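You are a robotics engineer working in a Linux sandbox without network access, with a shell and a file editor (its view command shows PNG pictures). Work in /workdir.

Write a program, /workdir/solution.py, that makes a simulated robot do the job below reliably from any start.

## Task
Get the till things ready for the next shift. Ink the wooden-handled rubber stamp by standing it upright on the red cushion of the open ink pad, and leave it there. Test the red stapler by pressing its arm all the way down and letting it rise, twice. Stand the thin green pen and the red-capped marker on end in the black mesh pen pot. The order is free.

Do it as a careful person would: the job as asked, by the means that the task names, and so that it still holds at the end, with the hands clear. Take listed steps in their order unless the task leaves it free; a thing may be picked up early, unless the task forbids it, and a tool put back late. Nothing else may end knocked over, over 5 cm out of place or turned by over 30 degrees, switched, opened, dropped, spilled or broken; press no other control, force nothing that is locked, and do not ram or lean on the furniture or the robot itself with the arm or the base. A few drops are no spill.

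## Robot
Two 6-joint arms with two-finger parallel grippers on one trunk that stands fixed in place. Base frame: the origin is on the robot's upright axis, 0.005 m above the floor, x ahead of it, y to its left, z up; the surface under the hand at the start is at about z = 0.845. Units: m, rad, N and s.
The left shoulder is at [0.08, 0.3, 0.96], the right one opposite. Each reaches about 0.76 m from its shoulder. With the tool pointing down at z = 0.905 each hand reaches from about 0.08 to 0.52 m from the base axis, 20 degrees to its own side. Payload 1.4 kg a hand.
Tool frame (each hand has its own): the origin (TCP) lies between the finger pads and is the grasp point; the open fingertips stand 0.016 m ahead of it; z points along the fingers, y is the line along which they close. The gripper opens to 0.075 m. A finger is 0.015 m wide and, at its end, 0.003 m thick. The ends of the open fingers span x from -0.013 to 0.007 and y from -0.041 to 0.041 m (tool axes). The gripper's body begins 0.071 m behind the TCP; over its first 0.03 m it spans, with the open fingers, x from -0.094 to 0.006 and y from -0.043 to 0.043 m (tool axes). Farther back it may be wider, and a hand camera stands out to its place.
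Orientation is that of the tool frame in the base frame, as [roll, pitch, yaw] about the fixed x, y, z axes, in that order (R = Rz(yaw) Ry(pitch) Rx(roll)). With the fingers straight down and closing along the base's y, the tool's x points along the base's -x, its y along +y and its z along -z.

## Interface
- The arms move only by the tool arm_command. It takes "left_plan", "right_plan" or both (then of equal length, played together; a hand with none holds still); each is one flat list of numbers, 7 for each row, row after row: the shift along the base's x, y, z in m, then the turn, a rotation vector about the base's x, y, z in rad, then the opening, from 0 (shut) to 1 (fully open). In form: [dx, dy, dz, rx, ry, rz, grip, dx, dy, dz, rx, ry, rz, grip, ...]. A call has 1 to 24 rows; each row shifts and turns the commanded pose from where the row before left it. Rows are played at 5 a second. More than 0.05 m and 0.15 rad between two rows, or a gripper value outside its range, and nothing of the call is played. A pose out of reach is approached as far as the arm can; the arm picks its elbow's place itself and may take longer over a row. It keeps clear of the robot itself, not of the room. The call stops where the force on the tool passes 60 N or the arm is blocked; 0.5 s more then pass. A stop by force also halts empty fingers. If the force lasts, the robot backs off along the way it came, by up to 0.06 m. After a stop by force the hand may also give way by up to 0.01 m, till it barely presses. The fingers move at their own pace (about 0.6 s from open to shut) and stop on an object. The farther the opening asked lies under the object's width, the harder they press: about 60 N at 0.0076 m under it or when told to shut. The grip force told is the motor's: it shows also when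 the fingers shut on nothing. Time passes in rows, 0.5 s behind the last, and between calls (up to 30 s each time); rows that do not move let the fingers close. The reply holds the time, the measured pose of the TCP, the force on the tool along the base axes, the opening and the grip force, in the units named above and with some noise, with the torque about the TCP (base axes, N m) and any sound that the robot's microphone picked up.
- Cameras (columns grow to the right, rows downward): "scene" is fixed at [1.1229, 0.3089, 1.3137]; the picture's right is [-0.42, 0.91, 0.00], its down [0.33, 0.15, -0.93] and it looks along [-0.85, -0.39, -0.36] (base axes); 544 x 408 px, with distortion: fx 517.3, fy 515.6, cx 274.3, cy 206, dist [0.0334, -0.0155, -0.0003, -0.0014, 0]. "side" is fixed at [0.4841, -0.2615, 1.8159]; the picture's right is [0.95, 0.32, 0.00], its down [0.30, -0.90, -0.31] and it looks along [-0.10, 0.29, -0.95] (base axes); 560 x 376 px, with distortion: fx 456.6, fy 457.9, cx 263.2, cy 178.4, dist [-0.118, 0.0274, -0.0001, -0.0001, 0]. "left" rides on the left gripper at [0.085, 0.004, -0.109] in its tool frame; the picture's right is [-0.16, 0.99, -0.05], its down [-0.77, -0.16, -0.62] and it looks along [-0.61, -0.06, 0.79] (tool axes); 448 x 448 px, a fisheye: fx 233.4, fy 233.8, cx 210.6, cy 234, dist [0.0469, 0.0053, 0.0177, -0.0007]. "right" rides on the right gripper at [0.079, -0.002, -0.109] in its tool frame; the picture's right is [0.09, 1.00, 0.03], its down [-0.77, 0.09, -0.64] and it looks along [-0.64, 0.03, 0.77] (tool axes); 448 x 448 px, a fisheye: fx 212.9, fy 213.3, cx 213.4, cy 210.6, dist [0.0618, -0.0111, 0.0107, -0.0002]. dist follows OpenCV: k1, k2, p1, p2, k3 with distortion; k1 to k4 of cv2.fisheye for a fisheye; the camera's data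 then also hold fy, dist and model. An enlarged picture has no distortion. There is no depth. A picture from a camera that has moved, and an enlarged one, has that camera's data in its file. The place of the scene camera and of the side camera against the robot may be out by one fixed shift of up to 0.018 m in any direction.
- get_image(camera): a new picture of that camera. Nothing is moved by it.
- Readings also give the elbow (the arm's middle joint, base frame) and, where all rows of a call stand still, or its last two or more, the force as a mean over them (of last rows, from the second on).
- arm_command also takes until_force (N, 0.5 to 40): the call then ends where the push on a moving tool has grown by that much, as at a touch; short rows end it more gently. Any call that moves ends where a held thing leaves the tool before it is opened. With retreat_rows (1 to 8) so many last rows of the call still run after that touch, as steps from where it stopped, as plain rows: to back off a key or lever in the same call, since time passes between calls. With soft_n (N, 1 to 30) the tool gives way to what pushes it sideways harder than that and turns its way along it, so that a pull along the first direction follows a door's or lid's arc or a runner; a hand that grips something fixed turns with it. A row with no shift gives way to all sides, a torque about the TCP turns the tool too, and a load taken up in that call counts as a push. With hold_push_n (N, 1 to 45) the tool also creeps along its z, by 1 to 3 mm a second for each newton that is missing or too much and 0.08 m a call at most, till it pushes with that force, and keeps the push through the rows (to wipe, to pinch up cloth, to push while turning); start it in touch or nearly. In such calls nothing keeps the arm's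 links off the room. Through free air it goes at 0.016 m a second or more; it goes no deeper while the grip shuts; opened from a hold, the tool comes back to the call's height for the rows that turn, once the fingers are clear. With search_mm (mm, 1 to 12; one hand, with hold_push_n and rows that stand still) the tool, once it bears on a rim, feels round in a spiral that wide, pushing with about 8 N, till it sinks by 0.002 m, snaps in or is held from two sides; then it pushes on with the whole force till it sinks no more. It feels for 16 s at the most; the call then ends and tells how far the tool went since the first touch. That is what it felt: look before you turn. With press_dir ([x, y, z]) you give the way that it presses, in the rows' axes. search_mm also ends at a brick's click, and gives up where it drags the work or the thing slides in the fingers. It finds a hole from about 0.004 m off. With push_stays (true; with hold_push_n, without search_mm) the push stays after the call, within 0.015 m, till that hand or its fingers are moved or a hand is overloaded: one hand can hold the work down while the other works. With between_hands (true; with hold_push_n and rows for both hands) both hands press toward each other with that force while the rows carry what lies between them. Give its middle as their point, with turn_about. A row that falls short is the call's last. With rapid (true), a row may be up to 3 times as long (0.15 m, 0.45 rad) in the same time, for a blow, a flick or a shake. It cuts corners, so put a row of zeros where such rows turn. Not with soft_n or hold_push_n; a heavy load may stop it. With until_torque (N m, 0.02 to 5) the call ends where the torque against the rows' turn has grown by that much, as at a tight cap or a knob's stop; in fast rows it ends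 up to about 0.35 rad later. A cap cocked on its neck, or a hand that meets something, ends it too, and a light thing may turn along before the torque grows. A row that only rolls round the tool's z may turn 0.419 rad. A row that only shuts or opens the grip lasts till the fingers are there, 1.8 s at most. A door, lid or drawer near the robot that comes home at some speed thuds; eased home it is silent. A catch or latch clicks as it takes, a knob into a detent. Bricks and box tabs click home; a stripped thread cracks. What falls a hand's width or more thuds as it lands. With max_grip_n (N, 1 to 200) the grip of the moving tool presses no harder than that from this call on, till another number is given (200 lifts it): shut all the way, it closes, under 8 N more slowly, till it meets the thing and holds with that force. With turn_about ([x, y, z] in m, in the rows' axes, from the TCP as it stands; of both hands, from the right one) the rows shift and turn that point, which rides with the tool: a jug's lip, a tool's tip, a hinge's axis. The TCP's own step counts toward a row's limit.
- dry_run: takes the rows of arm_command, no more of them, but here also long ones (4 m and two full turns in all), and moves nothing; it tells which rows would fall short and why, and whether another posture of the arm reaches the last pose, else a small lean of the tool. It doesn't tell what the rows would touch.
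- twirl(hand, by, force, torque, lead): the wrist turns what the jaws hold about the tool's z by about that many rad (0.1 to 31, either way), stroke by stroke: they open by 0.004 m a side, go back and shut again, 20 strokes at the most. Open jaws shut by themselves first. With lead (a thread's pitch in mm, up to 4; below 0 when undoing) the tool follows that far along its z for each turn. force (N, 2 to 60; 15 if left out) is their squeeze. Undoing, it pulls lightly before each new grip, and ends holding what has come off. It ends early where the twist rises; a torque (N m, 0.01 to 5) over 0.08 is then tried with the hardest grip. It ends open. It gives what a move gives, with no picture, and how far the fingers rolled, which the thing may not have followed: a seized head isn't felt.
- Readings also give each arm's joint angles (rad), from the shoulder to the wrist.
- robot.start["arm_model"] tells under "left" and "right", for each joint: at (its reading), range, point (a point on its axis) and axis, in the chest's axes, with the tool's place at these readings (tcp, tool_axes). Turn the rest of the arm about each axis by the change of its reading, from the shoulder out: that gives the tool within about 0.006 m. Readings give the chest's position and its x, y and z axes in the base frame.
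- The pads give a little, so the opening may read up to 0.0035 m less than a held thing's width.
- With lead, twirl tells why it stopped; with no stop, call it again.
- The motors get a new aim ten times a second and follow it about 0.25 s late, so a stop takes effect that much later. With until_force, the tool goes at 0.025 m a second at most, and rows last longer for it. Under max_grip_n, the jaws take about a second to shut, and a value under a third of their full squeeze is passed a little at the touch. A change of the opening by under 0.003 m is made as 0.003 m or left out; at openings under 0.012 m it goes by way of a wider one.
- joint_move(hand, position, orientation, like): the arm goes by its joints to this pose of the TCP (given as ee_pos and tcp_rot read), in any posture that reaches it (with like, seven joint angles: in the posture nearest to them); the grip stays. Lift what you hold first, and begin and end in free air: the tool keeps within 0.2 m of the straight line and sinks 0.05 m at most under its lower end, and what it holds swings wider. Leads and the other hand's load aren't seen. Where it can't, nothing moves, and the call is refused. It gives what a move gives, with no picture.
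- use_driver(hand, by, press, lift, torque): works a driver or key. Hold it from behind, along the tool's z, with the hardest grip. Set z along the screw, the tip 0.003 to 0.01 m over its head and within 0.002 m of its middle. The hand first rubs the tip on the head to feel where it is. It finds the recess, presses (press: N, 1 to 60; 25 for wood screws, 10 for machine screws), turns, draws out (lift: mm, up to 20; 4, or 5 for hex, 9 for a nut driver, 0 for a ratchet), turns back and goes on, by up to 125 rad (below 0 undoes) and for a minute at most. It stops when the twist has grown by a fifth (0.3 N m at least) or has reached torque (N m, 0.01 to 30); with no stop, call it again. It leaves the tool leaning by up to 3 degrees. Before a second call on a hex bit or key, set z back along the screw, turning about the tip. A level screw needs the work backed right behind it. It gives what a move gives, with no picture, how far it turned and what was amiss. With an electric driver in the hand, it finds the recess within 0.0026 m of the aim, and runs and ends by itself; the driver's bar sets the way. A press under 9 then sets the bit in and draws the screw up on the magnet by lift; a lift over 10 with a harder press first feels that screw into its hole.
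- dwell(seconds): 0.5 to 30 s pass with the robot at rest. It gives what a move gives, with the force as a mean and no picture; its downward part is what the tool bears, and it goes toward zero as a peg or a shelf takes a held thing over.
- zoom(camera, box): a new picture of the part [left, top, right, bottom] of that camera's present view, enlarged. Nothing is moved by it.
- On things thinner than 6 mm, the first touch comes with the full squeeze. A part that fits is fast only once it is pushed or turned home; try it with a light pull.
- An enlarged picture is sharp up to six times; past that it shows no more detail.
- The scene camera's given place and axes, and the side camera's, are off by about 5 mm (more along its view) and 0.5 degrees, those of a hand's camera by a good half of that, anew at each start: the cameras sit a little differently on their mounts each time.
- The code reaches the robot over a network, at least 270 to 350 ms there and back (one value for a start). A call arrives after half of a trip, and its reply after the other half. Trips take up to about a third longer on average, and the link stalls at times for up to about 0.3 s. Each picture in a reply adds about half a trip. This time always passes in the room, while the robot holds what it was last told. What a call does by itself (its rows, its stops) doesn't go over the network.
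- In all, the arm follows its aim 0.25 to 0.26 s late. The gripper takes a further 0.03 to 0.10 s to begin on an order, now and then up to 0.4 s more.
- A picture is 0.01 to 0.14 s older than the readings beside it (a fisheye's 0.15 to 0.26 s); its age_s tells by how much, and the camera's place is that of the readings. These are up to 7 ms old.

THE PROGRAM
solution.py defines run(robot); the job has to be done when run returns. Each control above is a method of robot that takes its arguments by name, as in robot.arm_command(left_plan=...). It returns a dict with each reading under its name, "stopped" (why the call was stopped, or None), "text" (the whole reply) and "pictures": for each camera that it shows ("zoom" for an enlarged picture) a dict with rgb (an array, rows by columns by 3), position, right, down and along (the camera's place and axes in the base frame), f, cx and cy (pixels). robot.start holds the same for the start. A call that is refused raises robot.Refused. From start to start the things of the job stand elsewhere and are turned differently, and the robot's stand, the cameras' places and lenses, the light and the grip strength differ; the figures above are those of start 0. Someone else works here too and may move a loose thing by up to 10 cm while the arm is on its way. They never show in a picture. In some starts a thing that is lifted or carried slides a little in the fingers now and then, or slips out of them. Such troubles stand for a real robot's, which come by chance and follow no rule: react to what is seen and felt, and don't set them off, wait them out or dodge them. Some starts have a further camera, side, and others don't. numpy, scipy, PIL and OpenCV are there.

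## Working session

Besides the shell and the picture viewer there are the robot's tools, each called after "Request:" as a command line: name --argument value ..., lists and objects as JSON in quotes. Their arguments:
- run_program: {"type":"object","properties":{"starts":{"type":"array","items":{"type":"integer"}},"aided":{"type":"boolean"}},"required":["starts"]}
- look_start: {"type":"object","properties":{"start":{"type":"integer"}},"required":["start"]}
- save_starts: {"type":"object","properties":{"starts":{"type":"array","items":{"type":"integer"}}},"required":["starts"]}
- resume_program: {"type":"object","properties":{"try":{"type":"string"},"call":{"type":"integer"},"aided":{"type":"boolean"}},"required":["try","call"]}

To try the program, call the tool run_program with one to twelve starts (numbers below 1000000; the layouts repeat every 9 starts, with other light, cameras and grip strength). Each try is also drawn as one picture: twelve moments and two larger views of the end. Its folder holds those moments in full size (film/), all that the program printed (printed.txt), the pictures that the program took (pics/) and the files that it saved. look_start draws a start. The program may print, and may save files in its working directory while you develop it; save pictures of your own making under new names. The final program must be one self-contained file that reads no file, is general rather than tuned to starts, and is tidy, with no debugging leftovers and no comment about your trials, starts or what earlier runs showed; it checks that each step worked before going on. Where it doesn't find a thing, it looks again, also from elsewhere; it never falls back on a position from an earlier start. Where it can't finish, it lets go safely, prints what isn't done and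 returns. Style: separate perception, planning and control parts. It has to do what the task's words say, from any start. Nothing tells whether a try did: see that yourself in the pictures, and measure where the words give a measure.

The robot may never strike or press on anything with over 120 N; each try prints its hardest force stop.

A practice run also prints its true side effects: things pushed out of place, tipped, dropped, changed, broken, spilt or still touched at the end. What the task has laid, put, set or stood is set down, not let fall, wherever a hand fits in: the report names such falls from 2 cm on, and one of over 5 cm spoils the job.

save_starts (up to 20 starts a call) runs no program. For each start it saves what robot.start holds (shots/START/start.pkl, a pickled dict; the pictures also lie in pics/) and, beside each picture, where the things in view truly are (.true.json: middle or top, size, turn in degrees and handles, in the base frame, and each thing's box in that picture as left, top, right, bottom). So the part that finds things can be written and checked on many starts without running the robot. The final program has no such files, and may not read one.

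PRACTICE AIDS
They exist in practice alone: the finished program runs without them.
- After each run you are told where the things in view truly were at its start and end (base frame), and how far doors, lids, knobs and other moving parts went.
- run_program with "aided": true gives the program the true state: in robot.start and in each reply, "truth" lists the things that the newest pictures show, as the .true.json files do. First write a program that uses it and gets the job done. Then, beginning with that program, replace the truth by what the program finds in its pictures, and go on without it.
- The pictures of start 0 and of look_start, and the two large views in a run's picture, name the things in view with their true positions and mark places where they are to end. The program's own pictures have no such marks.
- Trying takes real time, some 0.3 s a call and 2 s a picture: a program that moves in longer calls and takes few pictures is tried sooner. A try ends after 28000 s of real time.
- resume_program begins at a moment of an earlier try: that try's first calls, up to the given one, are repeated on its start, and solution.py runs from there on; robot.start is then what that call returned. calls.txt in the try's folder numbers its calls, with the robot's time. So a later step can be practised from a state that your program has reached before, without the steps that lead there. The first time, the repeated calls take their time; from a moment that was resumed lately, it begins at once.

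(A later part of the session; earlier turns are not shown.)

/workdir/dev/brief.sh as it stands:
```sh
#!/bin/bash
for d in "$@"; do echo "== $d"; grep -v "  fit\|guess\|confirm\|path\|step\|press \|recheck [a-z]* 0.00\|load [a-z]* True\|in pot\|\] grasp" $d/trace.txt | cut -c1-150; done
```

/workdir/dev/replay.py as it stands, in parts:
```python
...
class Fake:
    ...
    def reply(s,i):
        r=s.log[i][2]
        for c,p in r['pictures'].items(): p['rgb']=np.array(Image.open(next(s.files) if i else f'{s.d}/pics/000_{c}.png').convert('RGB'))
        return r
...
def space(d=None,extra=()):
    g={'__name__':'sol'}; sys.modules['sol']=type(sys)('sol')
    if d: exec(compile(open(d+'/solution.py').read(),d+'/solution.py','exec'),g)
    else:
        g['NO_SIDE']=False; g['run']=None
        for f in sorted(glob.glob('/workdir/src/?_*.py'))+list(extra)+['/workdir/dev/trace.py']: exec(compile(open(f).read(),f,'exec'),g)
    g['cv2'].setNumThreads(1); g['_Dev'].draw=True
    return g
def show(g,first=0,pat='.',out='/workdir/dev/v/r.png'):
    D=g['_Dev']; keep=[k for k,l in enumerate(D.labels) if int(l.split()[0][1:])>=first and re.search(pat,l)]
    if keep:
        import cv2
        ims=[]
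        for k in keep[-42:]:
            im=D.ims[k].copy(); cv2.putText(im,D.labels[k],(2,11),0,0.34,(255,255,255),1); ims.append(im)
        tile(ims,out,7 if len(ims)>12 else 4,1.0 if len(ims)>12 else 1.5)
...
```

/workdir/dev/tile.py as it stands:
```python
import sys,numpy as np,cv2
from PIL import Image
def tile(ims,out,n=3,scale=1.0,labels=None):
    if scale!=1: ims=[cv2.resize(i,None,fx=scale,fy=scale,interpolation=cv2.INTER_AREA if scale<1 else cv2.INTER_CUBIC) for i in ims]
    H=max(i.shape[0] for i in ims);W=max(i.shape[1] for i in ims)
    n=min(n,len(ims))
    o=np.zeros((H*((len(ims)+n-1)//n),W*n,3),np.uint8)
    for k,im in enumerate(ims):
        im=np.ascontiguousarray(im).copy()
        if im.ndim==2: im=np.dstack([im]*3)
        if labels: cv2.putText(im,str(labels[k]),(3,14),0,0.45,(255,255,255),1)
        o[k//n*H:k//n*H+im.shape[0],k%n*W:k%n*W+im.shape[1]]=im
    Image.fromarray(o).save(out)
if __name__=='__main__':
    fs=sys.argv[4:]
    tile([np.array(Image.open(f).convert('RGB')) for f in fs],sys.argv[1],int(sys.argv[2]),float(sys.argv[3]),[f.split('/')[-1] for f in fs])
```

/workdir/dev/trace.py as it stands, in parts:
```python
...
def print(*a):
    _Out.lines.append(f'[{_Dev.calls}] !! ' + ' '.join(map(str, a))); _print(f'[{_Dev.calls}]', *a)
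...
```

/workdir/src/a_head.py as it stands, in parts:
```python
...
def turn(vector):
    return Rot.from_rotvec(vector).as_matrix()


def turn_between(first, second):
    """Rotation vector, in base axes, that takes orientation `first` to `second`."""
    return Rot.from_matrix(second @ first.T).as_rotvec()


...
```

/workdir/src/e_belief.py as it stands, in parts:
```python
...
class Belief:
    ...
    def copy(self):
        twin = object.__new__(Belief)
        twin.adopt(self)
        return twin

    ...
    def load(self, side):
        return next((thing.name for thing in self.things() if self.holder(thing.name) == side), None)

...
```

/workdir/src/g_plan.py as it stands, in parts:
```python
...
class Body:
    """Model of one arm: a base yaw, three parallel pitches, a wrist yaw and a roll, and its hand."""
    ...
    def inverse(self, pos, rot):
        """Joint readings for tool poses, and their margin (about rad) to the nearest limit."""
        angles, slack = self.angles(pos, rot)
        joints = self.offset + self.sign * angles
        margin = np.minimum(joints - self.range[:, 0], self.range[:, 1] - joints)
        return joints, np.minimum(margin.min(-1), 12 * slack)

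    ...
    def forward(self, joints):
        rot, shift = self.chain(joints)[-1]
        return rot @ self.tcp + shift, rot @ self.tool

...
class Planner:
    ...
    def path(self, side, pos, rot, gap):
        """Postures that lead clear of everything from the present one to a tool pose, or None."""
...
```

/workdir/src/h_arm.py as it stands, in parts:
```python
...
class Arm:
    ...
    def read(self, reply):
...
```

Request:
run_program --starts '[5,6,7,8,9,10,11,12]' --aided true

```text
start 5: the program ran to its end; ended at 410 s after 247 calls; force stops 0; side effects: none; picture: runs/011_start5/film.png
truly, at the start (base frame, m): rubber stamp middle [0.545, 0.019, 0.888], turned -92.0 degrees; ink pad top [0.512, 0.196, 0.863], turned -91.0 degrees; pen middle [0.421, -0.075, 0.854], turned -104.0 degrees; pen pot middle [0.577, -0.184, 0.9], turned -102.0 degrees; stapler arm middle [0.41, 0.113, 0.888], turned to -0.0 degrees (shut 0.0, open 9.0); marker pen middle [0.42, -0.181, 0.858], turned 1.0 degrees; front blue clip middle [0.385, -0.416, 0.904], turned to 160.0 degrees (shut 0.0, open 160.0); ink pad middle [0.548, 0.195, 0.857], turned -91.0 degrees; stapled receipt bundle middle [0.503, -0.474, 0.864], turned -150.0 degrees; stapler middle [0.409, 0.114, 0.864], turned -44.0 degrees; clear plastic box middle [0.446, -0.51, 0.89], turned -147.0 degrees; voucher card middle [0.681, -0.148, 0.849], turned -54.0 degrees; back blue clip middle [0.507, -0.604, 0.904], turned to 160.0 degrees (shut 0.0, open 160.0); binder clip middle [0.731, 0.042, 0.858], turned -65.0 degrees; place mat middle [0.709, 0.582, 0.851], its own corners [[0.551, 0.807, 0.851], [0.566, 0.365, 0.852], [0.862, 0.363, 0.851], [0.847, 0.805, 0.853]],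 100% lying open
truly, at the end (base frame, m): rubber stamp middle [0.517, 0.196, 0.902], turned -91.0 degrees; ink pad top [0.512, 0.196, 0.863], turned -91.0 degrees; pen middle [0.584, -0.184, 0.913], turned 150.0 degrees; pen pot middle [0.577, -0.184, 0.9], turned -102.0 degrees; stapler arm middle [0.411, 0.113, 0.888], turned to -0.0 degrees (shut 0.0, open 9.0); marker pen middle [0.42, -0.181, 0.858], turned 1.0 degrees; stapler middle [0.41, 0.114, 0.864], turned -44.0 degrees; ink pad middle [0.548, 0.195, 0.857], turned -91.0 degrees; front blue clip middle [0.385, -0.416, 0.904], turned to 160.0 degrees (shut 0.0, open 160.0); stapled receipt bundle middle [0.503, -0.474, 0.864], turned -150.0 degrees; clear plastic box middle [0.446, -0.51, 0.89], turned -147.0 degrees; voucher card middle [0.681, -0.148, 0.849], turned -54.0 degrees
truly, parts that move: stapler arm turns from 0 (shut) to 9 (open) degrees: -0 at the start, -0 to 9 on the way, -0 at the end; front blue clip turns from 0 (shut) to 160 (open) degrees: 160 at the start, 160 to 160 on the way, 160 at the end; back blue clip turns from 0 (shut) to 160 (open) degrees: 160 at the start, 160 to 160 on the way, 160 at the end; printer feed button slides from 0 (shut) to 3 (open) mm: -0 at the start, -0 to -0 on the way, -0 at the end
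[194] Setback in standing the marker in the pot: the left hand did not arrive
[203] Setback in standing the marker in the pot: the left hand did not arrive
[212] Setback in standing the marker in the pot: the left hand did not arrive
[221] Setback in standing the marker in the pot: the left hand did not arrive
[231] Setback in standing the marker in the pot: the left hand did not arrive
[240] Setback in standing the marker in the pot: the left hand did not arrive
[247] Not done: standing the marker in the pot.
[247] cpu 138 calls 247 robot time 404.1

start 6: the program ran to its end; ended at 614 s after 439 calls; force stops 0; side effects: none; picture: runs/011_start6/film.png
truly, at the start (base frame, m): rubber stamp middle [0.677, 0.038, 0.882], turned -76.0 degrees; ink pad top [0.577, 0.198, 0.857], turned -105.0 degrees; pen middle [0.51, -0.029, 0.848], turned -106.0 degrees; pen pot middle [0.673, -0.171, 0.894], turned -80.0 degrees; stapler arm middle [0.504, 0.09, 0.886], turned to -0.0 degrees (shut 0.0, open 9.0); marker pen middle [0.515, -0.161, 0.852], turned 4.0 degrees; stapled receipt bundle middle [0.532, -0.454, 0.858], turned -91.0 degrees; ink pad middle [0.612, 0.189, 0.851], turned -105.0 degrees; front blue clip middle [0.422, -0.525, 0.898], turned to 160.0 degrees (shut 0.0, open 160.0); stapler middle [0.502, 0.09, 0.86], turned -1.0 degrees; clear plastic box middle [0.534, -0.521, 0.884], turned -88.0 degrees; back blue clip middle [0.645, -0.516, 0.898], turned to 160.0 degrees (shut 0.0, open 160.0)
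truly, at the end (base frame, m): rubber stamp middle [0.582, 0.201, 0.896], turned -105.0 degrees; ink pad top [0.577, 0.198, 0.857], turned -105.0 degrees; pen middle [0.657, -0.182, 0.915], turned -145.0 degrees; pen pot middle [0.673, -0.171, 0.894], turned -80.0 degrees; stapler arm middle [0.504, 0.089, 0.886], turned to -0.0 degrees (shut 0.0, open 9.0); marker pen middle [0.671, -0.164, 0.911], turned 141.0 degrees; stapler middle [0.503, 0.089, 0.86], turned -1.0 degrees; ink pad middle [0.612, 0.189, 0.851], turned -105.0 degrees; front blue clip middle [0.422, -0.525, 0.898], turned to 160.0 degrees (shut 0.0, open 160.0); stapled receipt bundle middle [0.532, -0.454, 0.858], turned -91.0 degrees; clear plastic box middle [0.534, -0.521, 0.884], turned -88.0 degrees
truly, parts that move: stapler arm turns from 0 (shut) to 9 (open) degrees: -0 at the start, -0 to 9 on the way, -0 at the end; front blue clip turns from 0 (shut) to 160 (open) degrees: 160 at the start, 160 to 160 on the way, 160 at the end; back blue clip turns from 0 (shut) to 160 (open) degrees: 160 at the start, 160 to 160 on the way, 160 at the end; printer feed button slides from 0 (shut) to 3 (open) mm: -0 at the start, -0 to -0 on the way, -0 at the end; left bar cupboard door turns from 0 (shut) to 108 (open) degrees: 0 at the start, 0 to 0 on the way, 0 at the end
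[439] All done.
[439] cpu 121 calls 439 robot time 601.6

start 7: the program ran to its end; ended at 614 s after 407 calls; force stops 0; side effects: ink pad was pushed out of place; picture: runs/011_start7/film.png
truly, at the start (base frame, m): rubber stamp middle [0.665, 0.028, 0.899], turned -105.0 degrees; ink pad top [0.569, 0.185, 0.874], turned -72.0 degrees; pen middle [0.519, -0.059, 0.865], turned -92.0 degrees; pen pot middle [0.665, -0.194, 0.908], turned -81.0 degrees; stapler arm middle [0.473, 0.056, 0.9], turned to -0.0 degrees (shut 0.0, open 9.0); marker pen middle [0.526, -0.182, 0.869], turned -5.0 degrees; ink pad middle [0.604, 0.196, 0.868], turned -72.0 degrees; front blue clip middle [0.524, -0.507, 0.915], turned to 160.0 degrees (shut 0.0, open 160.0); stapler middle [0.472, 0.055, 0.875], turned 62.0 degrees; stapled receipt bundle middle [0.652, -0.479, 0.875], turned -112.0 degrees; clear plastic box middle [0.629, -0.543, 0.901], turned -109.0 degrees; back blue clip middle [0.735, -0.579, 0.915], turned to 160.0 degrees (shut 0.0, open 160.0)
truly, at the end (base frame, m): rubber stamp middle [0.616, 0.246, 0.913], turned -36.0 degrees; ink pad top [0.607, 0.246, 0.874], turned -35.0 degrees; pen middle [0.675, -0.193, 0.922], turned 6.0 degrees; pen pot middle [0.669, -0.194, 0.908], turned -81.0 degrees; stapler arm middle [0.522, 0.051, 0.9], turned to -0.0 degrees (shut 0.0, open 9.0); marker pen middle [0.681, -0.213, 0.93], turned 17.0 degrees; stapler middle [0.521, 0.05, 0.875], turned 55.0 degrees; ink pad middle [0.628, 0.275, 0.868], turned -35.0 degrees
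truly, parts that move: stapler arm turns from 0 (shut) to 9 (open) degrees: -0 at the start, -0 to 5.4 on the way, -0 at the end; front blue clip turns from 0 (shut) to 160 (open) degrees: 160 at the start, 160 to 160 on the way, 160 at the end; back blue clip turns from 0 (shut) to 160 (open) degrees: 160 at the start, 160 to 160 on the way, 160 at the end; printer feed button slides from 0 (shut) to 3 (open) mm: -0 at the start, -0 to -0 on the way, -0 at the end; left bar cupboard door turns from 0 (shut) to 108 (open) degrees: 0 at the start, 0 to 0 on the way, 0 at the end
[39] Setback in pressing the stapler twice: the stapler has shifted
[76] Setback in pressing the stapler twice: the stapler's arm did not go all the way down
[394] Setback in pressing the stapler twice: the stapler has shifted
[407] Giving up: the right hand did not arrive
[407] Not done: standing the stamp on the ink pad.
[407] cpu 226 calls 407 robot time 614.0

start 8: the program ran to its end; ended at 560 s after 399 calls; force stops 0; side effects: none; picture: runs/011_start8/film.png
truly, at the start (base frame, m): rubber stamp middle [0.596, -0.013, 0.887], turned -101.0 degrees; ink pad top [0.551, 0.132, 0.862], turned -78.0 degrees; pen middle [0.449, -0.062, 0.853], turned -106.0 degrees; pen pot middle [0.586, -0.205, 0.899], turned -100.0 degrees; stapler arm middle [0.41, 0.058, 0.887], turned to -0.0 degrees (shut 0.0, open 9.0); marker pen middle [0.442, -0.191, 0.858], turned 1.0 degrees; stapled receipt bundle middle [0.418, -0.497, 0.864], turned -54.0 degrees; back blue clip middle [0.547, -0.48, 0.903], turned to 160.0 degrees (shut 0.0, open 160.0); stapler middle [0.409, 0.057, 0.864], turned 37.0 degrees; ink pad middle [0.586, 0.139, 0.856], turned -78.0 degrees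; clear plastic box middle [0.46, -0.55, 0.889], turned -51.0 degrees; front blue clip middle [0.372, -0.62, 0.903], turned to 160.0 degrees (shut 0.0, open 160.0); voucher card middle [0.72, -0.17, 0.849], turned -80.0 degrees
truly, at the end (base frame, m): rubber stamp middle [0.556, 0.136, 0.901], turned -77.0 degrees; ink pad top [0.551, 0.132, 0.862], turned -78.0 degrees; pen middle [0.596, -0.206, 0.914], turned -7.0 degrees; pen pot middle [0.59, -0.204, 0.899], turned -100.0 degrees; stapler arm middle [0.411, 0.058, 0.887], turned to -0.0 degrees (shut 0.0, open 9.0); marker pen middle [0.603, -0.183, 0.923], turned -16.0 degrees; stapler middle [0.41, 0.057, 0.864], turned 38.0 degrees; ink pad middle [0.586, 0.139, 0.856], turned -78.0 degrees; stapled receipt bundle middle [0.418, -0.497, 0.864], turned -54.0 degrees; back blue clip middle [0.547, -0.48, 0.903], turned to 160.0 degrees (shut 0.0, open 160.0); clear plastic box middle [0.46, -0.55, 0.889], turned -51.0 degrees; voucher card middle [0.72, -0.17, 0.849], turned -80.0 degrees
truly, parts that move: stapler arm turns from 0 (shut) to 9 (open) degrees: -0 at the start, -0 to 9 on the way, -0 at the end; back blue clip turns from 0 (shut) to 160 (open) degrees: 160 at the start, 160 to 160 on the way, 160 at the end; front blue clip turns from 0 (shut) to 160 (open) degrees: 160 at the start, 160 to 160 on the way, 160 at the end; printer feed button slides from 0 (shut) to 3 (open) mm: -0 at the start, -0 to -0 on the way, -0 at the end; left bar cupboard door turns from 0 (shut) to 108 (open) degrees: 0 at the start, 0 to 0 on the way, 0 at the end
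[136] The pen has been moved.
[136] Setback in standing the pen in the pot: the pen has been moved
[399] All done.
[399] cpu 121 calls 399 robot time 547.8

start 9: the program ran to its end; ended at 469 s after 332 calls; force stops 0; side effects: none; picture: runs/011_start9/film.png
truly, at the start (base frame, m): rubber stamp middle [0.62, 0.058, 0.884], turned -76.0 degrees; ink pad top [0.53, 0.216, 0.859], turned -105.0 degrees; pen middle [0.455, -0.028, 0.85], turned -82.0 degrees; pen pot middle [0.613, -0.167, 0.894], turned -99.0 degrees; stapler arm middle [0.42, 0.125, 0.889], turned to -0.0 degrees (shut 0.0, open 9.0); marker pen middle [0.447, -0.15, 0.854], turned -22.0 degrees; front blue clip middle [0.378, -0.41, 0.9], turned to 160.0 degrees (shut 0.0, open 160.0); ink pad middle [0.565, 0.207, 0.853], turned -105.0 degrees; stapler middle [0.419, 0.125, 0.862], turned -21.0 degrees; stapled receipt bundle middle [0.505, -0.442, 0.86], turned -138.0 degrees; clear plastic box middle [0.457, -0.489, 0.886], turned -135.0 degrees; back blue clip middle [0.536, -0.568, 0.9], turned to 160.0 degrees (shut 0.0, open 160.0); binder clip middle [0.735, 0.024, 0.86], turned -10.0 degrees
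truly, at the end (base frame, m): rubber stamp middle [0.54, 0.214, 0.898], turned -104.0 degrees; ink pad top [0.53, 0.216, 0.859], turned -105.0 degrees; pen middle [0.634, -0.171, 0.916], turned -4.0 degrees; pen pot middle [0.613, -0.167, 0.894], turned -99.0 degrees; stapler arm middle [0.421, 0.125, 0.889], turned to -0.0 degrees (shut 0.0, open 9.0); marker pen middle [0.601, -0.167, 0.916], turned 83.0 degrees; stapler middle [0.419, 0.125, 0.862], turned -21.0 degrees; front blue clip middle [0.378, -0.41, 0.9], turned to 160.0 degrees (shut 0.0, open 160.0); ink pad middle [0.565, 0.207, 0.853], turned -105.0 degrees; stapled receipt bundle middle [0.505, -0.442, 0.86], turned -138.0 degrees; clear plastic box middle [0.457, -0.489, 0.886], turned -135.0 degrees; binder clip middle [0.735, 0.024, 0.86], turned -10.0 degrees
truly, parts that move: stapler arm turns from 0 (shut) to 9 (open) degrees: -0 at the start, -0 to 9 on the way, -0 at the end; front blue clip turns from 0 (shut) to 160 (open) degrees: 160 at the start, 160 to 160 on the way, 160 at the end; back blue clip turns from 0 (shut) to 160 (open) degrees: 160 at the start, 160 to 160 on the way, 160 at the end; printer feed button slides from 0 (shut) to 3 (open) mm: -0 at the start, -0 to -0 on the way, -0 at the end; left bar cupboard door turns from 0 (shut) to 108 (open) degrees: 0 at the start, 0 to 0 on the way, 0 at the end
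[124] The pen has been moved.
[124] Setback in standing the pen in the pot: the pen has been moved
[332] All done.
[332] cpu 110 calls 332 robot time 457.9

start 10: the program ran to its end; ended at 519 s after 350 calls; force stops 0; side effects: none; picture: runs/011_start10/film.png
truly, at the start (base frame, m): rubber stamp middle [0.652, 0.029, 0.893], turned -93.0 degrees; ink pad top [0.572, 0.156, 0.868], turned -70.0 degrees; pen middle [0.52, -0.081, 0.859], turned -97.0 degrees; pen pot middle [0.681, -0.198, 0.904], turned -97.0 degrees; stapler arm middle [0.455, 0.0, 0.896], turned to -0.0 degrees (shut 0.0, open 9.0); marker pen middle [0.501, -0.207, 0.863], turned 24.0 degrees; front blue clip middle [0.507, -0.502, 0.909], turned to 160.0 degrees (shut 0.0, open 160.0); ink pad middle [0.606, 0.168, 0.862], turned -70.0 degrees; stapled receipt bundle middle [0.633, -0.466, 0.869], turned -107.0 degrees; stapler middle [0.454, -0.002, 0.87], turned 65.0 degrees; clear plastic box middle [0.615, -0.53, 0.895], turned -104.0 degrees; back blue clip middle [0.723, -0.558, 0.909], turned to 160.0 degrees (shut 0.0, open 160.0); place mat middle [0.727, 0.596, 0.855], its own corners [[0.547, 0.805, 0.856], [0.606, 0.366, 0.857], [0.901, 0.394, 0.856], [0.842, 0.832, 0.858]], 100% lying open
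truly, at the end (base frame, m): rubber stamp middle [0.577, 0.154, 0.907], turned -69.0 degrees; ink pad top [0.572, 0.156, 0.868], turned -70.0 degrees; pen middle [0.703, -0.204, 0.928], turned -17.0 degrees; pen pot middle [0.681, -0.198, 0.904], turned -97.0 degrees; stapler arm middle [0.456, 0.0, 0.896], turned to -0.0 degrees (shut 0.0, open 9.0); marker pen middle [0.668, -0.19, 0.928], turned -16.0 degrees; stapler middle [0.455, -0.001, 0.87], turned 65.0 degrees; ink pad middle [0.606, 0.168, 0.862], turned -70.0 degrees; front blue clip middle [0.507, -0.502, 0.909], turned to 160.0 degrees (shut 0.0, open 160.0); stapled receipt bundle middle [0.633, -0.466, 0.869], turned -107.0 degrees
truly, parts that move: stapler arm turns from 0 (shut) to 9 (open) degrees: -0 at the start, -0 to 9 on the way, -0 at the end; front blue clip turns from 0 (shut) to 160 (open) degrees: 160 at the start, 160 to 160 on the way, 160 at the end; back blue clip turns from 0 (shut) to 160 (open) degrees: 160 at the start, 160 to 160 on the way, 160 at the end; printer feed button slides from 0 (shut) to 3 (open) mm: -0 at the start, -0 to -0 on the way, -0 at the end; left bar cupboard door turns from 0 (shut) to 108 (open) degrees: 0 at the start, 0 to 0 on the way, 0 at the end
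[272] The marker has been moved.
[272] Setback in standing the marker in the pot: the marker has been moved
[350] All done.
[350] cpu 116 calls 350 robot time 506.7

start 11: the program ran to its end; ended at 449 s after 322 calls; force stops 0; side effects: none; picture: runs/011_start11/film.png
truly, at the start (base frame, m): rubber stamp middle [0.653, 0.047, 0.879], turned -83.0 degrees; ink pad top [0.556, 0.188, 0.854], turned -79.0 degrees; pen middle [0.53, -0.048, 0.845], turned -88.0 degrees; pen pot middle [0.671, -0.162, 0.889], turned -70.0 degrees; stapler arm middle [0.456, 0.092, 0.883], turned to -0.0 degrees (shut 0.0, open 9.0); marker pen middle [0.514, -0.182, 0.849], turned 12.0 degrees; front blue clip middle [0.453, -0.479, 0.895], turned to 160.0 degrees (shut 0.0, open 160.0); ink pad middle [0.591, 0.195, 0.848], turned -79.0 degrees; stapler middle [0.455, 0.092, 0.857], turned -8.0 degrees; stapled receipt bundle middle [0.584, -0.467, 0.856], turned -119.0 degrees; clear plastic box middle [0.554, -0.527, 0.881], turned -116.0 degrees; back blue clip middle [0.655, -0.575, 0.895], turned to 160.0 degrees (shut 0.0, open 160.0)
truly, at the end (base frame, m): rubber stamp middle [0.565, 0.187, 0.894], turned -80.0 degrees; ink pad top [0.556, 0.188, 0.855], turned -79.0 degrees; pen middle [0.671, -0.156, 0.902], turned 164.0 degrees; pen pot middle [0.675, -0.163, 0.889], turned -68.0 degrees; stapler arm middle [0.456, 0.091, 0.883], turned to -0.0 degrees (shut 0.0, open 9.0); marker pen middle [0.676, -0.179, 0.911], turned 30.0 degrees; stapler middle [0.455, 0.092, 0.857], turned -8.0 degrees; ink pad middle [0.591, 0.195, 0.849], turned -79.0 degrees; front blue clip middle [0.453, -0.479, 0.895], turned to 160.0 degrees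 (shut 0.0, open 160.0); stapled receipt bundle middle [0.584, -0.467, 0.856], turned -119.0 degrees; clear plastic box middle [0.554, -0.527, 0.881], turned -116.0 degrees
truly, parts that move: stapler arm turns from 0 (shut) to 9 (open) degrees: -0 at the start, -0 to 9 on the way, -0 at the end; front blue clip turns from 0 (shut) to 160 (open) degrees: 160 at the start, 160 to 160 on the way, 160 at the end; back blue clip turns from 0 (shut) to 160 (open) degrees: 160 at the start, 160 to 160 on the way, 160 at the end; printer feed button slides from 0 (shut) to 3 (open) mm: -0 at the start, -0 to -0 on the way, -0 at the end; left bar cupboard door turns from 0 (shut) to 108 (open) degrees: 0 at the start, 0 to 0 on the way, 0 at the end
[322] All done.
[322] cpu 99 calls 322 robot time 437.3

start 12: the program ran to its end; ended at 467 s after 331 calls; force stops 0; side effects: none; picture: runs/011_start12/film.png
truly, at the start (base frame, m): rubber stamp middle [0.643, 0.101, 0.88], turned -75.0 degrees; ink pad top [0.608, 0.235, 0.855], turned -106.0 degrees; pen middle [0.517, -0.031, 0.846], turned -89.0 degrees; pen pot middle [0.662, -0.148, 0.888], turned -101.0 degrees; stapler arm middle [0.484, 0.075, 0.885], turned to -0.0 degrees (shut 0.0, open 9.0); marker pen middle [0.527, -0.142, 0.85], turned -17.0 degrees; stapled receipt bundle middle [0.506, -0.436, 0.857], turned -73.0 degrees; clear plastic box middle [0.529, -0.499, 0.882], turned -70.0 degrees; front blue clip middle [0.424, -0.538, 0.896], turned to 160.0 degrees (shut 0.0, open 160.0); ink pad middle [0.643, 0.225, 0.849], turned -106.0 degrees; stapler middle [0.483, 0.074, 0.859], turned 18.0 degrees; back blue clip middle [0.634, -0.461, 0.896], turned to 160.0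 degrees (shut 0.0, open 160.0); binder clip middle [0.761, 0.059, 0.849], turned -61.0 degrees
truly, at the end (base frame, m): rubber stamp middle [0.607, 0.234, 0.894], turned -107.0 degrees; ink pad top [0.608, 0.235, 0.855], turned -106.0 degrees; pen middle [0.679, -0.144, 0.908], turned 3.0 degrees; pen pot middle [0.662, -0.148, 0.888], turned -101.0 degrees; stapler arm middle [0.485, 0.075, 0.885], turned to -0.0 degrees (shut 0.0, open 9.0); marker pen middle [0.666, -0.16, 0.909], turned -40.0 degrees; stapler middle [0.484, 0.074, 0.859], turned 19.0 degrees; ink pad middle [0.643, 0.225, 0.849], turned -106.0 degrees; stapled receipt bundle middle [0.506, -0.436, 0.857], turned -73.0 degrees; front blue clip middle [0.424, -0.538, 0.896], turned to 160.0 degrees (shut 0.0, open 160.0); clear plastic box middle [0.529, -0.499, 0.882], turned -70.0 degrees; back blue clip middle [0.634, -0.461, 0.896], turned to 160.0 degrees (shut 0.0, open 160.0)
truly, parts that move: stapler arm turns from 0 (shut) to 9 (open) degrees: -0 at the start, -0 to 9 on the way, -0 at the end; front blue clip turns from 0 (shut) to 160 (open) degrees: 160 at the start, 160 to 160 on the way, 160 at the end; back blue clip turns from 0 (shut) to 160 (open) degrees: 160 at the start, 160 to 160 on the way, 160 at the end; printer feed button slides from 0 (shut) to 3 (open) mm: -0 at the start, -0 to -0 on the way, -0 at the end; left bar cupboard door turns from 0 (shut) to 108 (open) degrees: 0 at the start, 0 to 0 on the way, 0 at the end
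[331] All done.
[331] cpu 96 calls 331 robot time 455.0
```

```bash
cd /workdir; grep -v "  fit\|guess\|confirm\|path" runs/011_start7/trace.txt | head -62 | cut -c1-110; grep -v "  fit\|guess" runs/011_start7/trace.txt | tail -12; dev/brief.sh runs/011_start5 | tail -12 | head -4; python - <<'EOF'
import pickle
L=pickle.load(open('runs/011_start5/log.pkl','rb'))
print(L[194][2]['text']); import numpy as np; np.set_printoptions(precision=3,suppress=True); print(np.array(L[194][1]['left_plan']).reshape(-1,7).sum(0), len(L[194][1]['left_plan'])/7, L[193][0])
L=pickle.load(open('runs/011_start7/log.pkl','rb'))
print(L[407][2]['text'])
EOF
```

```text
[12 t32] recheck stapler 0.0011
[17 t39] recheck stapler 0.001
[21 t42] recheck stapler 0.0006
[22 t46] step 14.0945 10.0945 9.0 [1.469 0.366 0.   ] [ 9.1 -6.3  2.4]
[23 t47] step 5.0824 5.0 1.4 [0.391 0.671 0.   ] [ 6.  -4.2  4.3]
[24 t48] step 3.6782 5.0 0.4 [1.099 0.874 0.   ] [ 7.8 -4.7  6.2]
[25 t49] step 3.2755 5.0 0.2 [1.204 0.875 0.   ] [ 5.8 -3.1  6.3]
[26 t50] step 3.0728 5.0 0.4 [1.309 0.476 0.   ] [ 5.7 -3.1  8.1]
[27 t51] stapler touched -0.0027
[28 t53] press 12.0 6.7 [ 4.8 -3.9  2.7]
[29 t54] press 24.0 7.7 [ 4.9 -3.1  8.8]
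[30 t55] press 36.0 10.0 [ 2.8 -1.1 10.9]
[31 t56] press 48.0 12.4 [ 1.6 -0.6 14.8]
[32 t58] press 60.0 14.9 [-0.7  2.6 16.1]
[33 t59] press 72.0 17.1 [-2.   3.5 18.4]
[34 t60] press 84.0 20.7 [-2.9  2.9 20.9]
[35 t62] press 96.0 19.1 [-3.9  2.9 19.4]
[39 t64] recheck stapler 0.0207
[39] !! Setback in pressing the stapler twice: the stapler has shifted
[50 t80] recheck stapler 0.0009
[55 t88] recheck stapler 0.0011
[61 t93] recheck stapler 0.0004
[62 t97] step 15.136 11.136 7.3 [0.984 0.725 0.   ] [ 7.2 -3.2  2.1]
[63 t98] step 7.8123 5.0 5.5 [0.893 0.963 0.   ] [ 4.9 -3.   0.3]
[64 t99] step 2.3006 5.0 0.4 [0.998 1.081 0.   ] [ 5.7 -2.1  4.6]
[65 t100] step 1.8957 5.0 0.1 [1.    1.389 0.   ] [ 5.6 -3.4  4.5]
[66 t101] step 1.7847 5.0 0.2 [0.904 1.106 0.   ] [ 5.8 -2.7  6.8]
[67 t102] stapler touched -0.0016
[68 t103] press 12.0 4.4 [-0.2  0.1  1. ]
[69 t104] press 24.0 5.7 [ 3.9 -1.3  7. ]
[70 t106] press 36.0 6.4 [3.4 0.  9.8]
[71 t107] press 48.0 9.9 [ 2.  -0.3 12.3]
[72 t108] press 60.0 10.3 [ 0.4  0.8 12.8]
[73 t110] press 72.0 13.8 [-2.   2.5 13.7]
[74 t111] press 84.0 14.0 [-1.4  1.9 16. ]
[75 t112] press 96.0 15.7 [-2.4  3.4 16.8]
[76] !! Setback in pressing the stapler twice: the stapler's arm did not go all the way down
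[83 t121] plan stamp 1.1311 left [0.002 0.002 0.057] None
[87 t130] recheck stamp 0.0011
[91 t134] recheck stamp 0.0006
[97 t140] recheck stamp 0.0004
[98 t143] step 23.6834 14.0 8.9 [-0.501 -0.352  0.   ] [ 6.7 -2.7  0.9]
[99 t144] step 14.757 10.757 7.1 [-0.675 -0.27   0.   ] [ 6.4 -2.5 -0.4]
[100 t145] step 7.635 5.0 7.7 [-1.837 -0.284  0.   ] [-1.7  0.2 -0.4]
[100 t145] down at grasp stamp None
[103 t145] recheck stamp 0.0005
[104 t150] gripped stamp 0.0293
[104 t150] grasp [-1.663 -1.546 -0.678] 16.1754 [-2.921 -2.37   2.762]
[108 t151] load stamp True 0.0293
[112 t159] recheck pad 0.002
[115 t159] load stamp True 0.0288
[120 t168] step 24.6756 14.0 12.6 [-2.386  1.221  0.   ] [0.1 1.1 0.4]
[121 t170] step 12.0051 8.0051 8.4 [0.377 0.512 0.   ] [ 0.3 -0.2  1.7]
[122 t171] step 3.5512 5.0 3.5 [1.148 0.205 0.   ] [0.9 0.1 2.8]
[123 t172] step 0.0163 5.0 0.7 [-0.67  0.9   0.  ] [-0.2 -0.5  4.3]
[124 t173] step -0.723 5.0 0.0 [-3.291  0.995  0.   ] [ 0.5 -1.   3.3]
[125 t174] step -0.7705 5.0 0.2 [-4.816  2.288  0.   ] [-0.6  0.8  3.7]
[126 t175] down at place stamp 0.001
[131 t175] recheck pad 0.0006
[140 t187] plan pen 0.5702 right [ 0.046 -0.     0.011] None
[144 t198] recheck pen 0.0008
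[149 t204] recheck pen 0.0004
[395 t563] path right 1.2532 0 2
[401 t569] confirm pad 1.3631 1.0501
   in pot marker [ 0.686 -0.217  0.931] [-0.05  -0.04  -0.998] [0.2   0.375 0.602 0.807] err [ 5.3 -3.6  1.5] yaw -158.2
[403 t569] confirm stapler 2.0439 1.7457
[403 t569] confirm stamp -1.4315 -0.2533
   in pot pen [ 0.681 -0.187  0.923] [0.559 0.074 0.826] [0.294 0.353 0.731 0.858] err [6.  6.3 0.5] yaw 1.5
[405 t569] confirm pot 1.0774 0.8334
[405 t569] path left 0.4735 0 2
[406 t612] path right 4.4366 0 2
[407] !! Giving up: the right hand did not arrive
[407] !! Not done: standing the stamp on the ink pad.
[407] !! cpu 226 calls 407 robot time 614.0
[201 t279] plan marker 2.5181 left [-0.047  0.     0.005] None
[203] !! Setback in standing the marker in the pot: the left hand did not arrive
[210 t304] plan marker 2.5002 left [-0.047  0.     0.005] None
[212] !! Setback in standing the marker in the pot: the left hand did not arrive
t: 274.5
left_ee_pos: [0.4266, -0.0274, 1.0359]
left_tcp_rot: [2.723, -0.129, 1.068]
left_wrist_force: [-3.2, 5.8, -2.1]
left_torque: [-0.11, 0.04, 0.0]
left_finger_gap: 0.0749
left_gripper_force: 0.0
left_joint angles: [0.902, 0.667, 0.0, 0.808, 1.318, 1.84, -1.246]
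left_elbow: [0.174, 0.1559, 1.167]
left hand out of reach, approached as far as the arm can: row 1 (row 1: the arm would meet the other arm; short by 0.019 m and 0.105 rad)
right_ee_pos: [0.3538, -0.1878, 1.0638]
right_tcp_rot: [3.096, 0.393, -2.841]
right_wrist_force: [0.6, 1.0, -0.4]
right_torque: [0.08, -0.06, 0.01]
right_finger_gap: 0.0749
right_gripper_force: 0.1
right_joint angles: [0.344, 0.01, 0.0, 1.484, 1.253, 1.541, 0.04]
right_elbow: [0.0809, -0.2919, 1.224]
left joints allow a turn about the tool's z of: [0.698, -0.524]
chest position: [-0.0001, 0.0001, 0.9602]
chest axes: [[1.0, 0.0, 0.0], [0.0, 1.0, 0.0], [0.0, 0.0, 1.0]]
[-0.03  -0.052 -0.027  0.155 -0.047 -0.306  4.   ] 4.0 arm_command
t: 614.0
left_ee_pos: [0.3266, 0.0691, 1.0651]
left_tcp_rot: [3.131, 0.337, 2.459]
left_wrist_force: [-0.6, 6.4, 0.6]
left_torque: [-1.0, -0.19, 0.0]
left_finger_gap: 0.0743
left_gripper_force: 0.1
left_joint angles: [0.721, 0.225, 0.0, 1.225, 1.354, 1.593, 0.035]
left_elbow: [0.119, 0.2481, 1.217]
right_ee_pos: [0.3465, -0.1041, 1.0625]
right_tcp_rot: [-3.082, 0.335, -2.518]
right_wrist_force: [-1.5, -12.8, -5.8]
right_torque: [0.8, 0.17, -0.11]
right_finger_gap: 0.0742
right_gripper_force: 0.1
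right_joint angles: [0.628, 0.199, 0.0, 1.269, 1.339, 1.632, 0.005]
right_elbow: [0.1192, -0.257, 1.2191]
right hand out of reach, approached as far as the arm can: row 6 (row 6: the arm would meet the other arm; short by 0.011 m and 0.017 rad)
right joints allow a turn about the tool's z of: [2.094, 0.0]
chest position: [-0.0, 0.0, 0.9601]
chest axes: [[1.0, 0.0, 0.0], [0.0, 1.0, 0.0], [0.0, 0.0, 1.0]]
```

View /workdir/runs/011_start7/film.png

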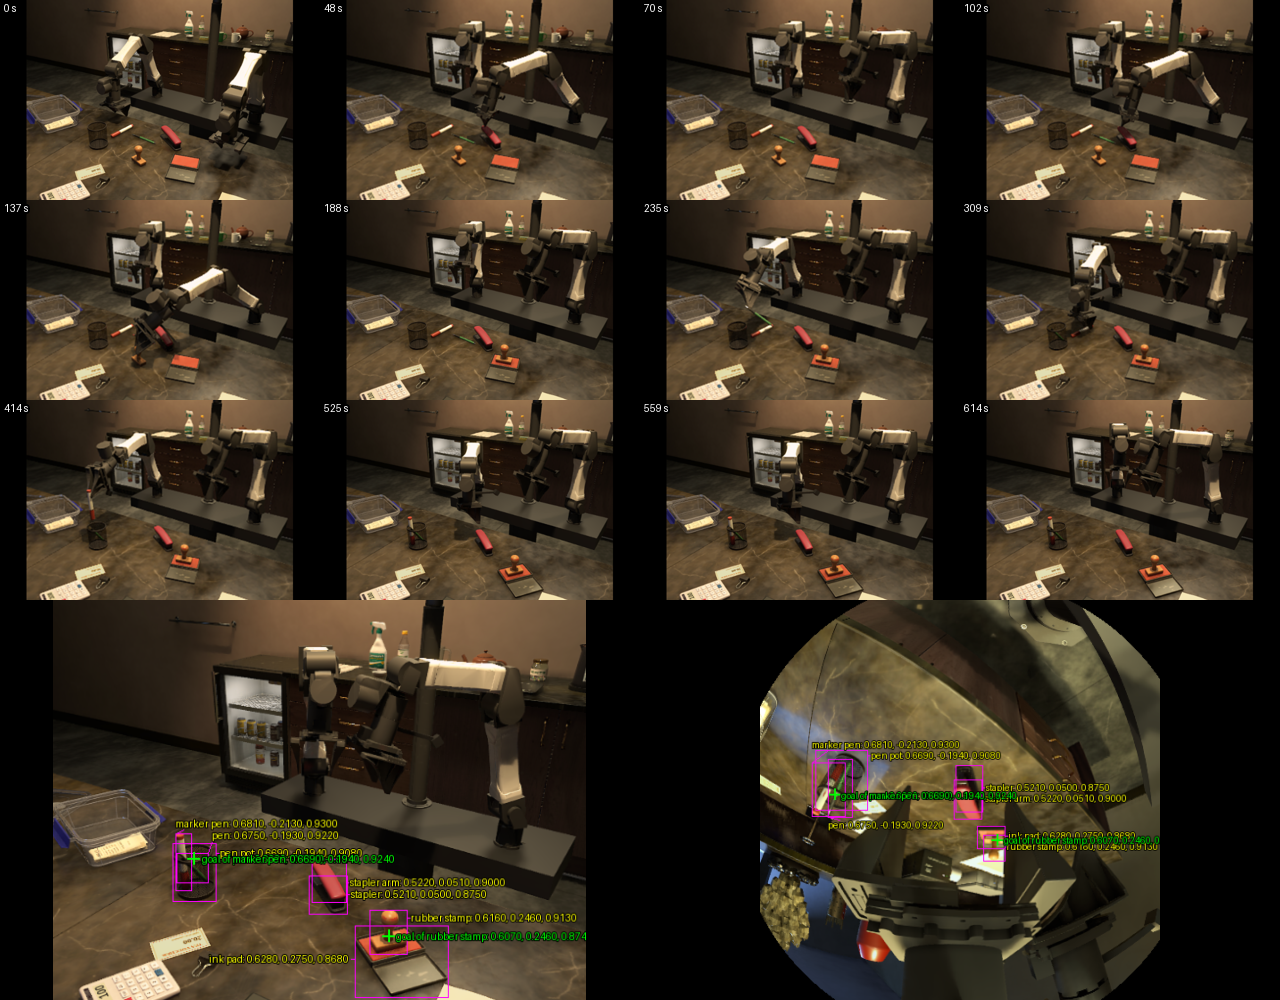

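```bash
cd /workdir && grep -v "  fit\|guess\|confirm\|path" runs/011_start7/trace.txt | tail -32 | cut -c1-110 | head -28; python - <<'EOF'
import sys; sys.path.insert(0,'dev')
from replay import *
f=Fake('runs/011_start7'); ims=[];lab=[]
last=None
for i in range(1,len(f.log)):
    r=f.reply(i)
    for t in r.get('truth') or []:
        if t['name']=='ink pad' and 'top' in t and t['top']!=last: last=t['top']; print(i,r.get('t'),last)
    if 360<i<396 and 'zoom' in r['pictures']: ims.append(r['pictures']['zoom']['rgb']); lab.append(i)
    if 376<i<392 and 'right_ee_pos' in r: print(i,r['right_ee_pos'],[l for l in r['text'].split('\n') if 'sound' in l or 'hear' in l or 'reach' in l])
fs=sorted(glob.glob('runs/011_start7/film/*')); print(fs[-3:])
tile(ims[-4:],'dev/v/r.png',4,0.55,lab[-4:])
EOF
```

```text
[354 t487] step 6.6895 5.0 4.0 [-0.114 -0.48   0.   ] [5.8 3.2 1.7]
[355 t488] step 2.7288 5.0 2.9 [-0.514 -0.102  0.   ] [7.2 3.8 2.8]
[356 t490] step -0.1003 5.0 0.5 [-0.913 -0.141  0.   ] [5.6 2.7 3.8]
[357 t491] step -0.5619 5.0 0.0 [-0.813 -0.262  0.   ] [7.4 4.2 5.9]
[358 t492] step -0.4906 5.0 0.5 [-0.613 -0.301  0.   ] [7.5 2.5 7.1]
[359 t493] stapler touched 0.001
[360 t494] press 12.0 6.2 [3.3 1.4 3.6]
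[361 t496] press 24.0 6.9 [ 6.6  1.8 10.3]
[362 t497] press 36.0 7.7 [ 3.   0.6 11. ]
[363 t498] press 48.0 8.8 [ 1.5 -1.3 12.3]
[364 t499] press 60.0 10.5 [ 0.5 -1.8 13.7]
[365 t500] press 72.0 12.7 [-1.5 -3.2 15.5]
[366 t502] press 84.0 14.4 [-2.3 -2.3 16.9]
[367 t503] press 96.0 16.0 [-2.7 -4.1 17.7]
[368 t504] press 108.0 17.8 [-4.6 -4.3 20.4]
[369 t505] press 120.0 19.4 [-4.4 -4.1 18.7]
[370 t507] press 132.0 21.7 [-3.8 -4.  20.6]
[371 t508] press 144.0 23.6 [-5.  -4.9 21.1]
[372 t509] press 156.0 27.4 [-4.  -5.  23.1]
[373 t510] press 168.0 30.9 [-5.9 -4.5 22.8]
[374 t512] press 180.0 34.2 [-4.1 -3.9 22.8]
[375 t513] press 192.0 37.7 [-7.  -4.5 23.2]
[376 t514] press 204.0 39.3 [-7.4 -5.3 22.4]
[377 t516] press 216.0 40.8 [-5.6 -3.5 24.2]
[378 t517] press 228.0 42.1 [-5.9 -4.8 24.9]
[394 t520] recheck stapler 0.0374
[394] !! Setback in pressing the stapler twice: the stapler has shifted
   in pot marker [ 0.686 -0.217  0.931] [-0.05  -0.04  -0.998] [0.2   0.375 0.602 0.807] err [ 5.3 -3.6  1.5] 
1 1.8 [0.569, 0.185, 0.874]
367 502.8 [0.571, 0.187, 0.874]
368 504.2 [0.574, 0.192, 0.874]
369 505.4 [0.58, 0.201, 0.874]
370 506.7 [0.583, 0.206, 0.874]
371 508.0 [0.587, 0.214, 0.874]
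372 509.2 [0.59, 0.219, 0.874]
373 510.4 [0.594, 0.225, 0.874]
374 511.7 [0.597, 0.23, 0.874]
375 513.0 [0.6, 0.235, 0.874]
376 514.4 [0.604, 0.239, 0.874]
377 515.7 [0.607, 0.243, 0.874]
377 [0.5715, 0.0612, 0.8967] []
378 517.0 [0.607, 0.246, 0.874]
378 [0.5792, 0.0661, 0.8954] []
379 [0.4711, -0.0143, 0.9499] []
['runs/011_start7/film/09_525s.png', 'runs/011_start7/film/10_559s.png', 'runs/011_start7/film/11_614s.png']
```

View /workdir/dev/v/r.png

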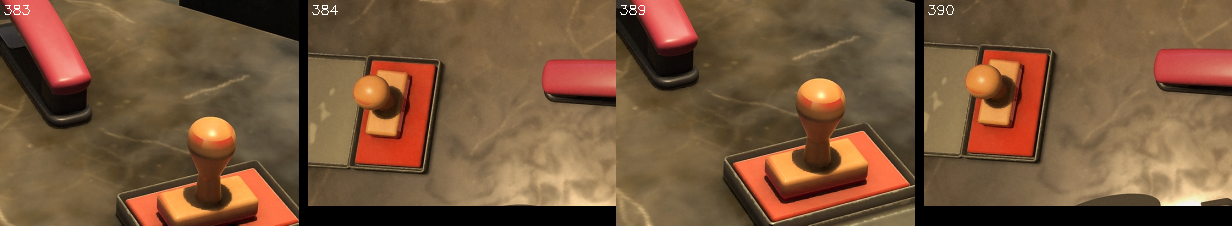

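```bash
cd /workdir && cat > dev/stiff.py <<'EOF'
import sys; sys.path.insert(0,'/workdir/dev')
from replay import *
g=space(); globals().update({k:v for k,v in g.items() if k not in('print','__name__')})
def jac(body,q):
    p0,R0=body.forward(q); J=np.zeros((6,6))
    for k in range(6):
        d=q.copy(); d[k]+=1e-5; p,R=body.forward(d); J[:,k]=np.r_[p-p0,turn_between(R0,R)]/1e-5
    return J
for d in sys.argv[1:]:
    L=pickle.load(open(d+'/log.pkl','rb'))
    tr=open(d+('/trace.txt' if os.path.exists(d+'/trace.txt') else '/printed.txt')).read()
    ids=[int(x) for x in re.findall(r'\[(\d+) t\d+\] press',tr)]
    seqs=np.split(ids,np.flatnonzero(np.diff(ids)>1)+1)
    for seq in (seqs[0],seqs[-1]):
        side='left' if 'left_plan' in L[seq[0]][1] else 'right'; body=Body(L[0][2],side)
        pose=lambda r:(np.array(r[side+'_ee_pos']),Rot.from_euler('xyz',r[side+'_tcp_rot']).as_matrix())
        cp,cR=pose(L[seq[0]-1][2]); D=[];T=[]
        for i in seq:
            rows=np.array(L[i][1][side+'_plan']).reshape(-1,7); cp=cp+rows[:,:3].sum(0)
            for w in rows[:,3:6]: cR=turn(w)@cR
            r=L[i][2]; q=body.inverse(*pose(r))[0]
            D.append(body.inverse(cp,cR)[0]-q); T.append(-jac(body,q).T@np.r_[r[side+'_wrist_force'],r[side+'_torque']])
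        D=np.array(D);T=np.array(T)
        print(d[-8:],side,'K',np.array([np.polyfit(D[:,k],T[:,k],1)[0] for k in range(6)]).round(1),'dq',D[-1].round(2),'tau',T[-1].round(1),r[side+'_torque'])
print(body.range)
EOF
python dev/stiff.py runs/010_start[1234] runs/011_start{5,6,7,8,9}
```

```text
0_start1 right K [-222.7   79.9   79.2    9.4   16.3  -42.1] dq [ 0.    0.23  0.13 -0.31 -0.01 -0.  ] tau [ 0.  20.5 10.6 -1.6 -0.  -0. ] [-0.33, 0.36, -0.01]
0_start1 right K [-262.3   86.6   81.6    7.1   15.   -12.7] dq [-0.    0.21  0.12 -0.28 -0.01 -0.  ] tau [ 0.1 20.1 10.6 -1.3 -0.  -0. ] [-0.24, 0.23, -0.01]
0_start2 left K [-293.6   75.4   86.2   10.    19.9  -27.2] dq [-0.    0.23  0.12 -0.3   0.01 -0.  ] tau [-0.2 18.1 10.2 -1.7  0.2 -0.1] [0.18, 0.2, 0.04]
0_start2 left K [32.6 78.5 68.6 10.1 23.7 13. ] dq [-0.    0.21  0.13 -0.32  0.   -0.  ] tau [ 0.2 19.3 10.3 -2.2  0.   0. ] [0.03, 0.09, -0.01]
0_start3 left K [-119.    75.7   74.6   11.3   10.2   19.8] dq [-0.    0.26  0.12 -0.32  0.01 -0.  ] tau [-0.  21.1 10.7 -1.9  0.1 -0. ] [0.11, 0.05, -0.04]
0_start3 left K [88.5 77.2 63.3 11.5  9.  22.1] dq [-0.    0.22  0.14 -0.32  0.01 -0.  ] tau [-0.  20.3  9.8 -2.4 -0.   0. ] [0.18, 0.08, -0.06]
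0_start4 right K [91.5 74.8 75.3 10.6 11.3 16.8] dq [ 0.02  0.26  0.12 -0.31  0.08  0.01] tau [ 1.9 21.7 10.7 -1.6  1.2 -0.1] [-0.22, -0.54, -0.23]
0_start4 right K [71.2 76.  50.4 13.2 12.3 24.3] dq [ 0.02  0.23  0.12 -0.29  0.08  0.01] tau [ 1.9 19.7  8.3 -2.9  1.   0.1] [-0.2, -0.45, -0.24]
1_start5 left K [-265.3   79.1   83.2    7.8   -4.4   14. ] dq [-0.    0.16  0.13 -0.26 -0.01 -0.  ] tau [-0.4 15.1 10.5 -0.9  0.1 -0.1] [0.24, 0.37, 0.05]
1_start5 left K [-43.8  79.9  75.3   6.9 -10.1  -5.7] dq [-0.    0.15  0.13 -0.27 -0.01 -0.  ] tau [ 0.1 15.3 10.2 -1.2 -0.1 -0. ] [0.15, 0.25, 0.05]
1_start6 left K [58.3 73.  58.7 11.8 18.6  1.7] dq [-0.    0.18  0.12 -0.26  0.01 -0.  ] tau [-0.4 16.1  8.1 -1.5  0.2 -0.1] [0.0, -0.16, 0.01]
1_start6 left K [-35.3  74.1  60.7  14.3   0.2   0. ] dq [-0.    0.17  0.12 -0.26  0.01 -0.  ] tau [-0.  17.7  9.2 -1.4  0.2 -0. ] [-0.03, -0.11, -0.01]
1_start7 left K [36.7 63.1 55.9 15.6 10.6 -4.7] dq [ 0.01  0.11  0.07 -0.03  0.07 -0.  ] tau [-0.1  9.1  5.   0.3  0.8 -0.1] [0.1, 0.11, -0.06]
1_start7 right K [55.1 64.3 59.5  5.9 10.5  6.4] dq [ 0.    0.18  0.13  0.33  0.13 -0.07] tau [ 0.4 15.   8.7  3.4  1.3 -0.7] [0.19, -0.21, -0.04]
1_start8 left K [64.2 76.8 69.3 11.  12.1 11.8] dq [-0.    0.19  0.13 -0.27  0.01 -0.  ] tau [-0.4 17.9 10.2 -1.2  0.2 -0.1] [0.12, 0.24, 0.0]
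1_start8 left K [69.1 78.8 64.  10.8  6.9  9.9] dq [-0.    0.18  0.14 -0.28  0.01 -0.  ] tau [-0.1 18.2 10.6 -1.1 -0.  -0. ] [0.18, 0.25, 0.03]
1_start9 left K [174.4  86.   62.6   9.9  17.5 -26. ] dq [-0.    0.14  0.14 -0.28  0.   -0.  ] tau [-0.2 15.3  9.9 -1.5  0.2 -0.1] [0.13, -0.02, 0.0]
1_start9 left K [-83.2  72.9  64.7  11.3  20.4 -39.7] dq [-0.    0.15  0.13 -0.26  0.   -0.  ] tau [-0.3 14.2  9.  -1.6  0.2 -0. ] [0.03, -0.22, -0.01]
[[-2.583  3.019]
 [-1.536  2.059]
 [ 0.035  3.054]
 [-1.536  1.536]
 [ 0.035  3.107]
 [-2.059  2.059]]
```

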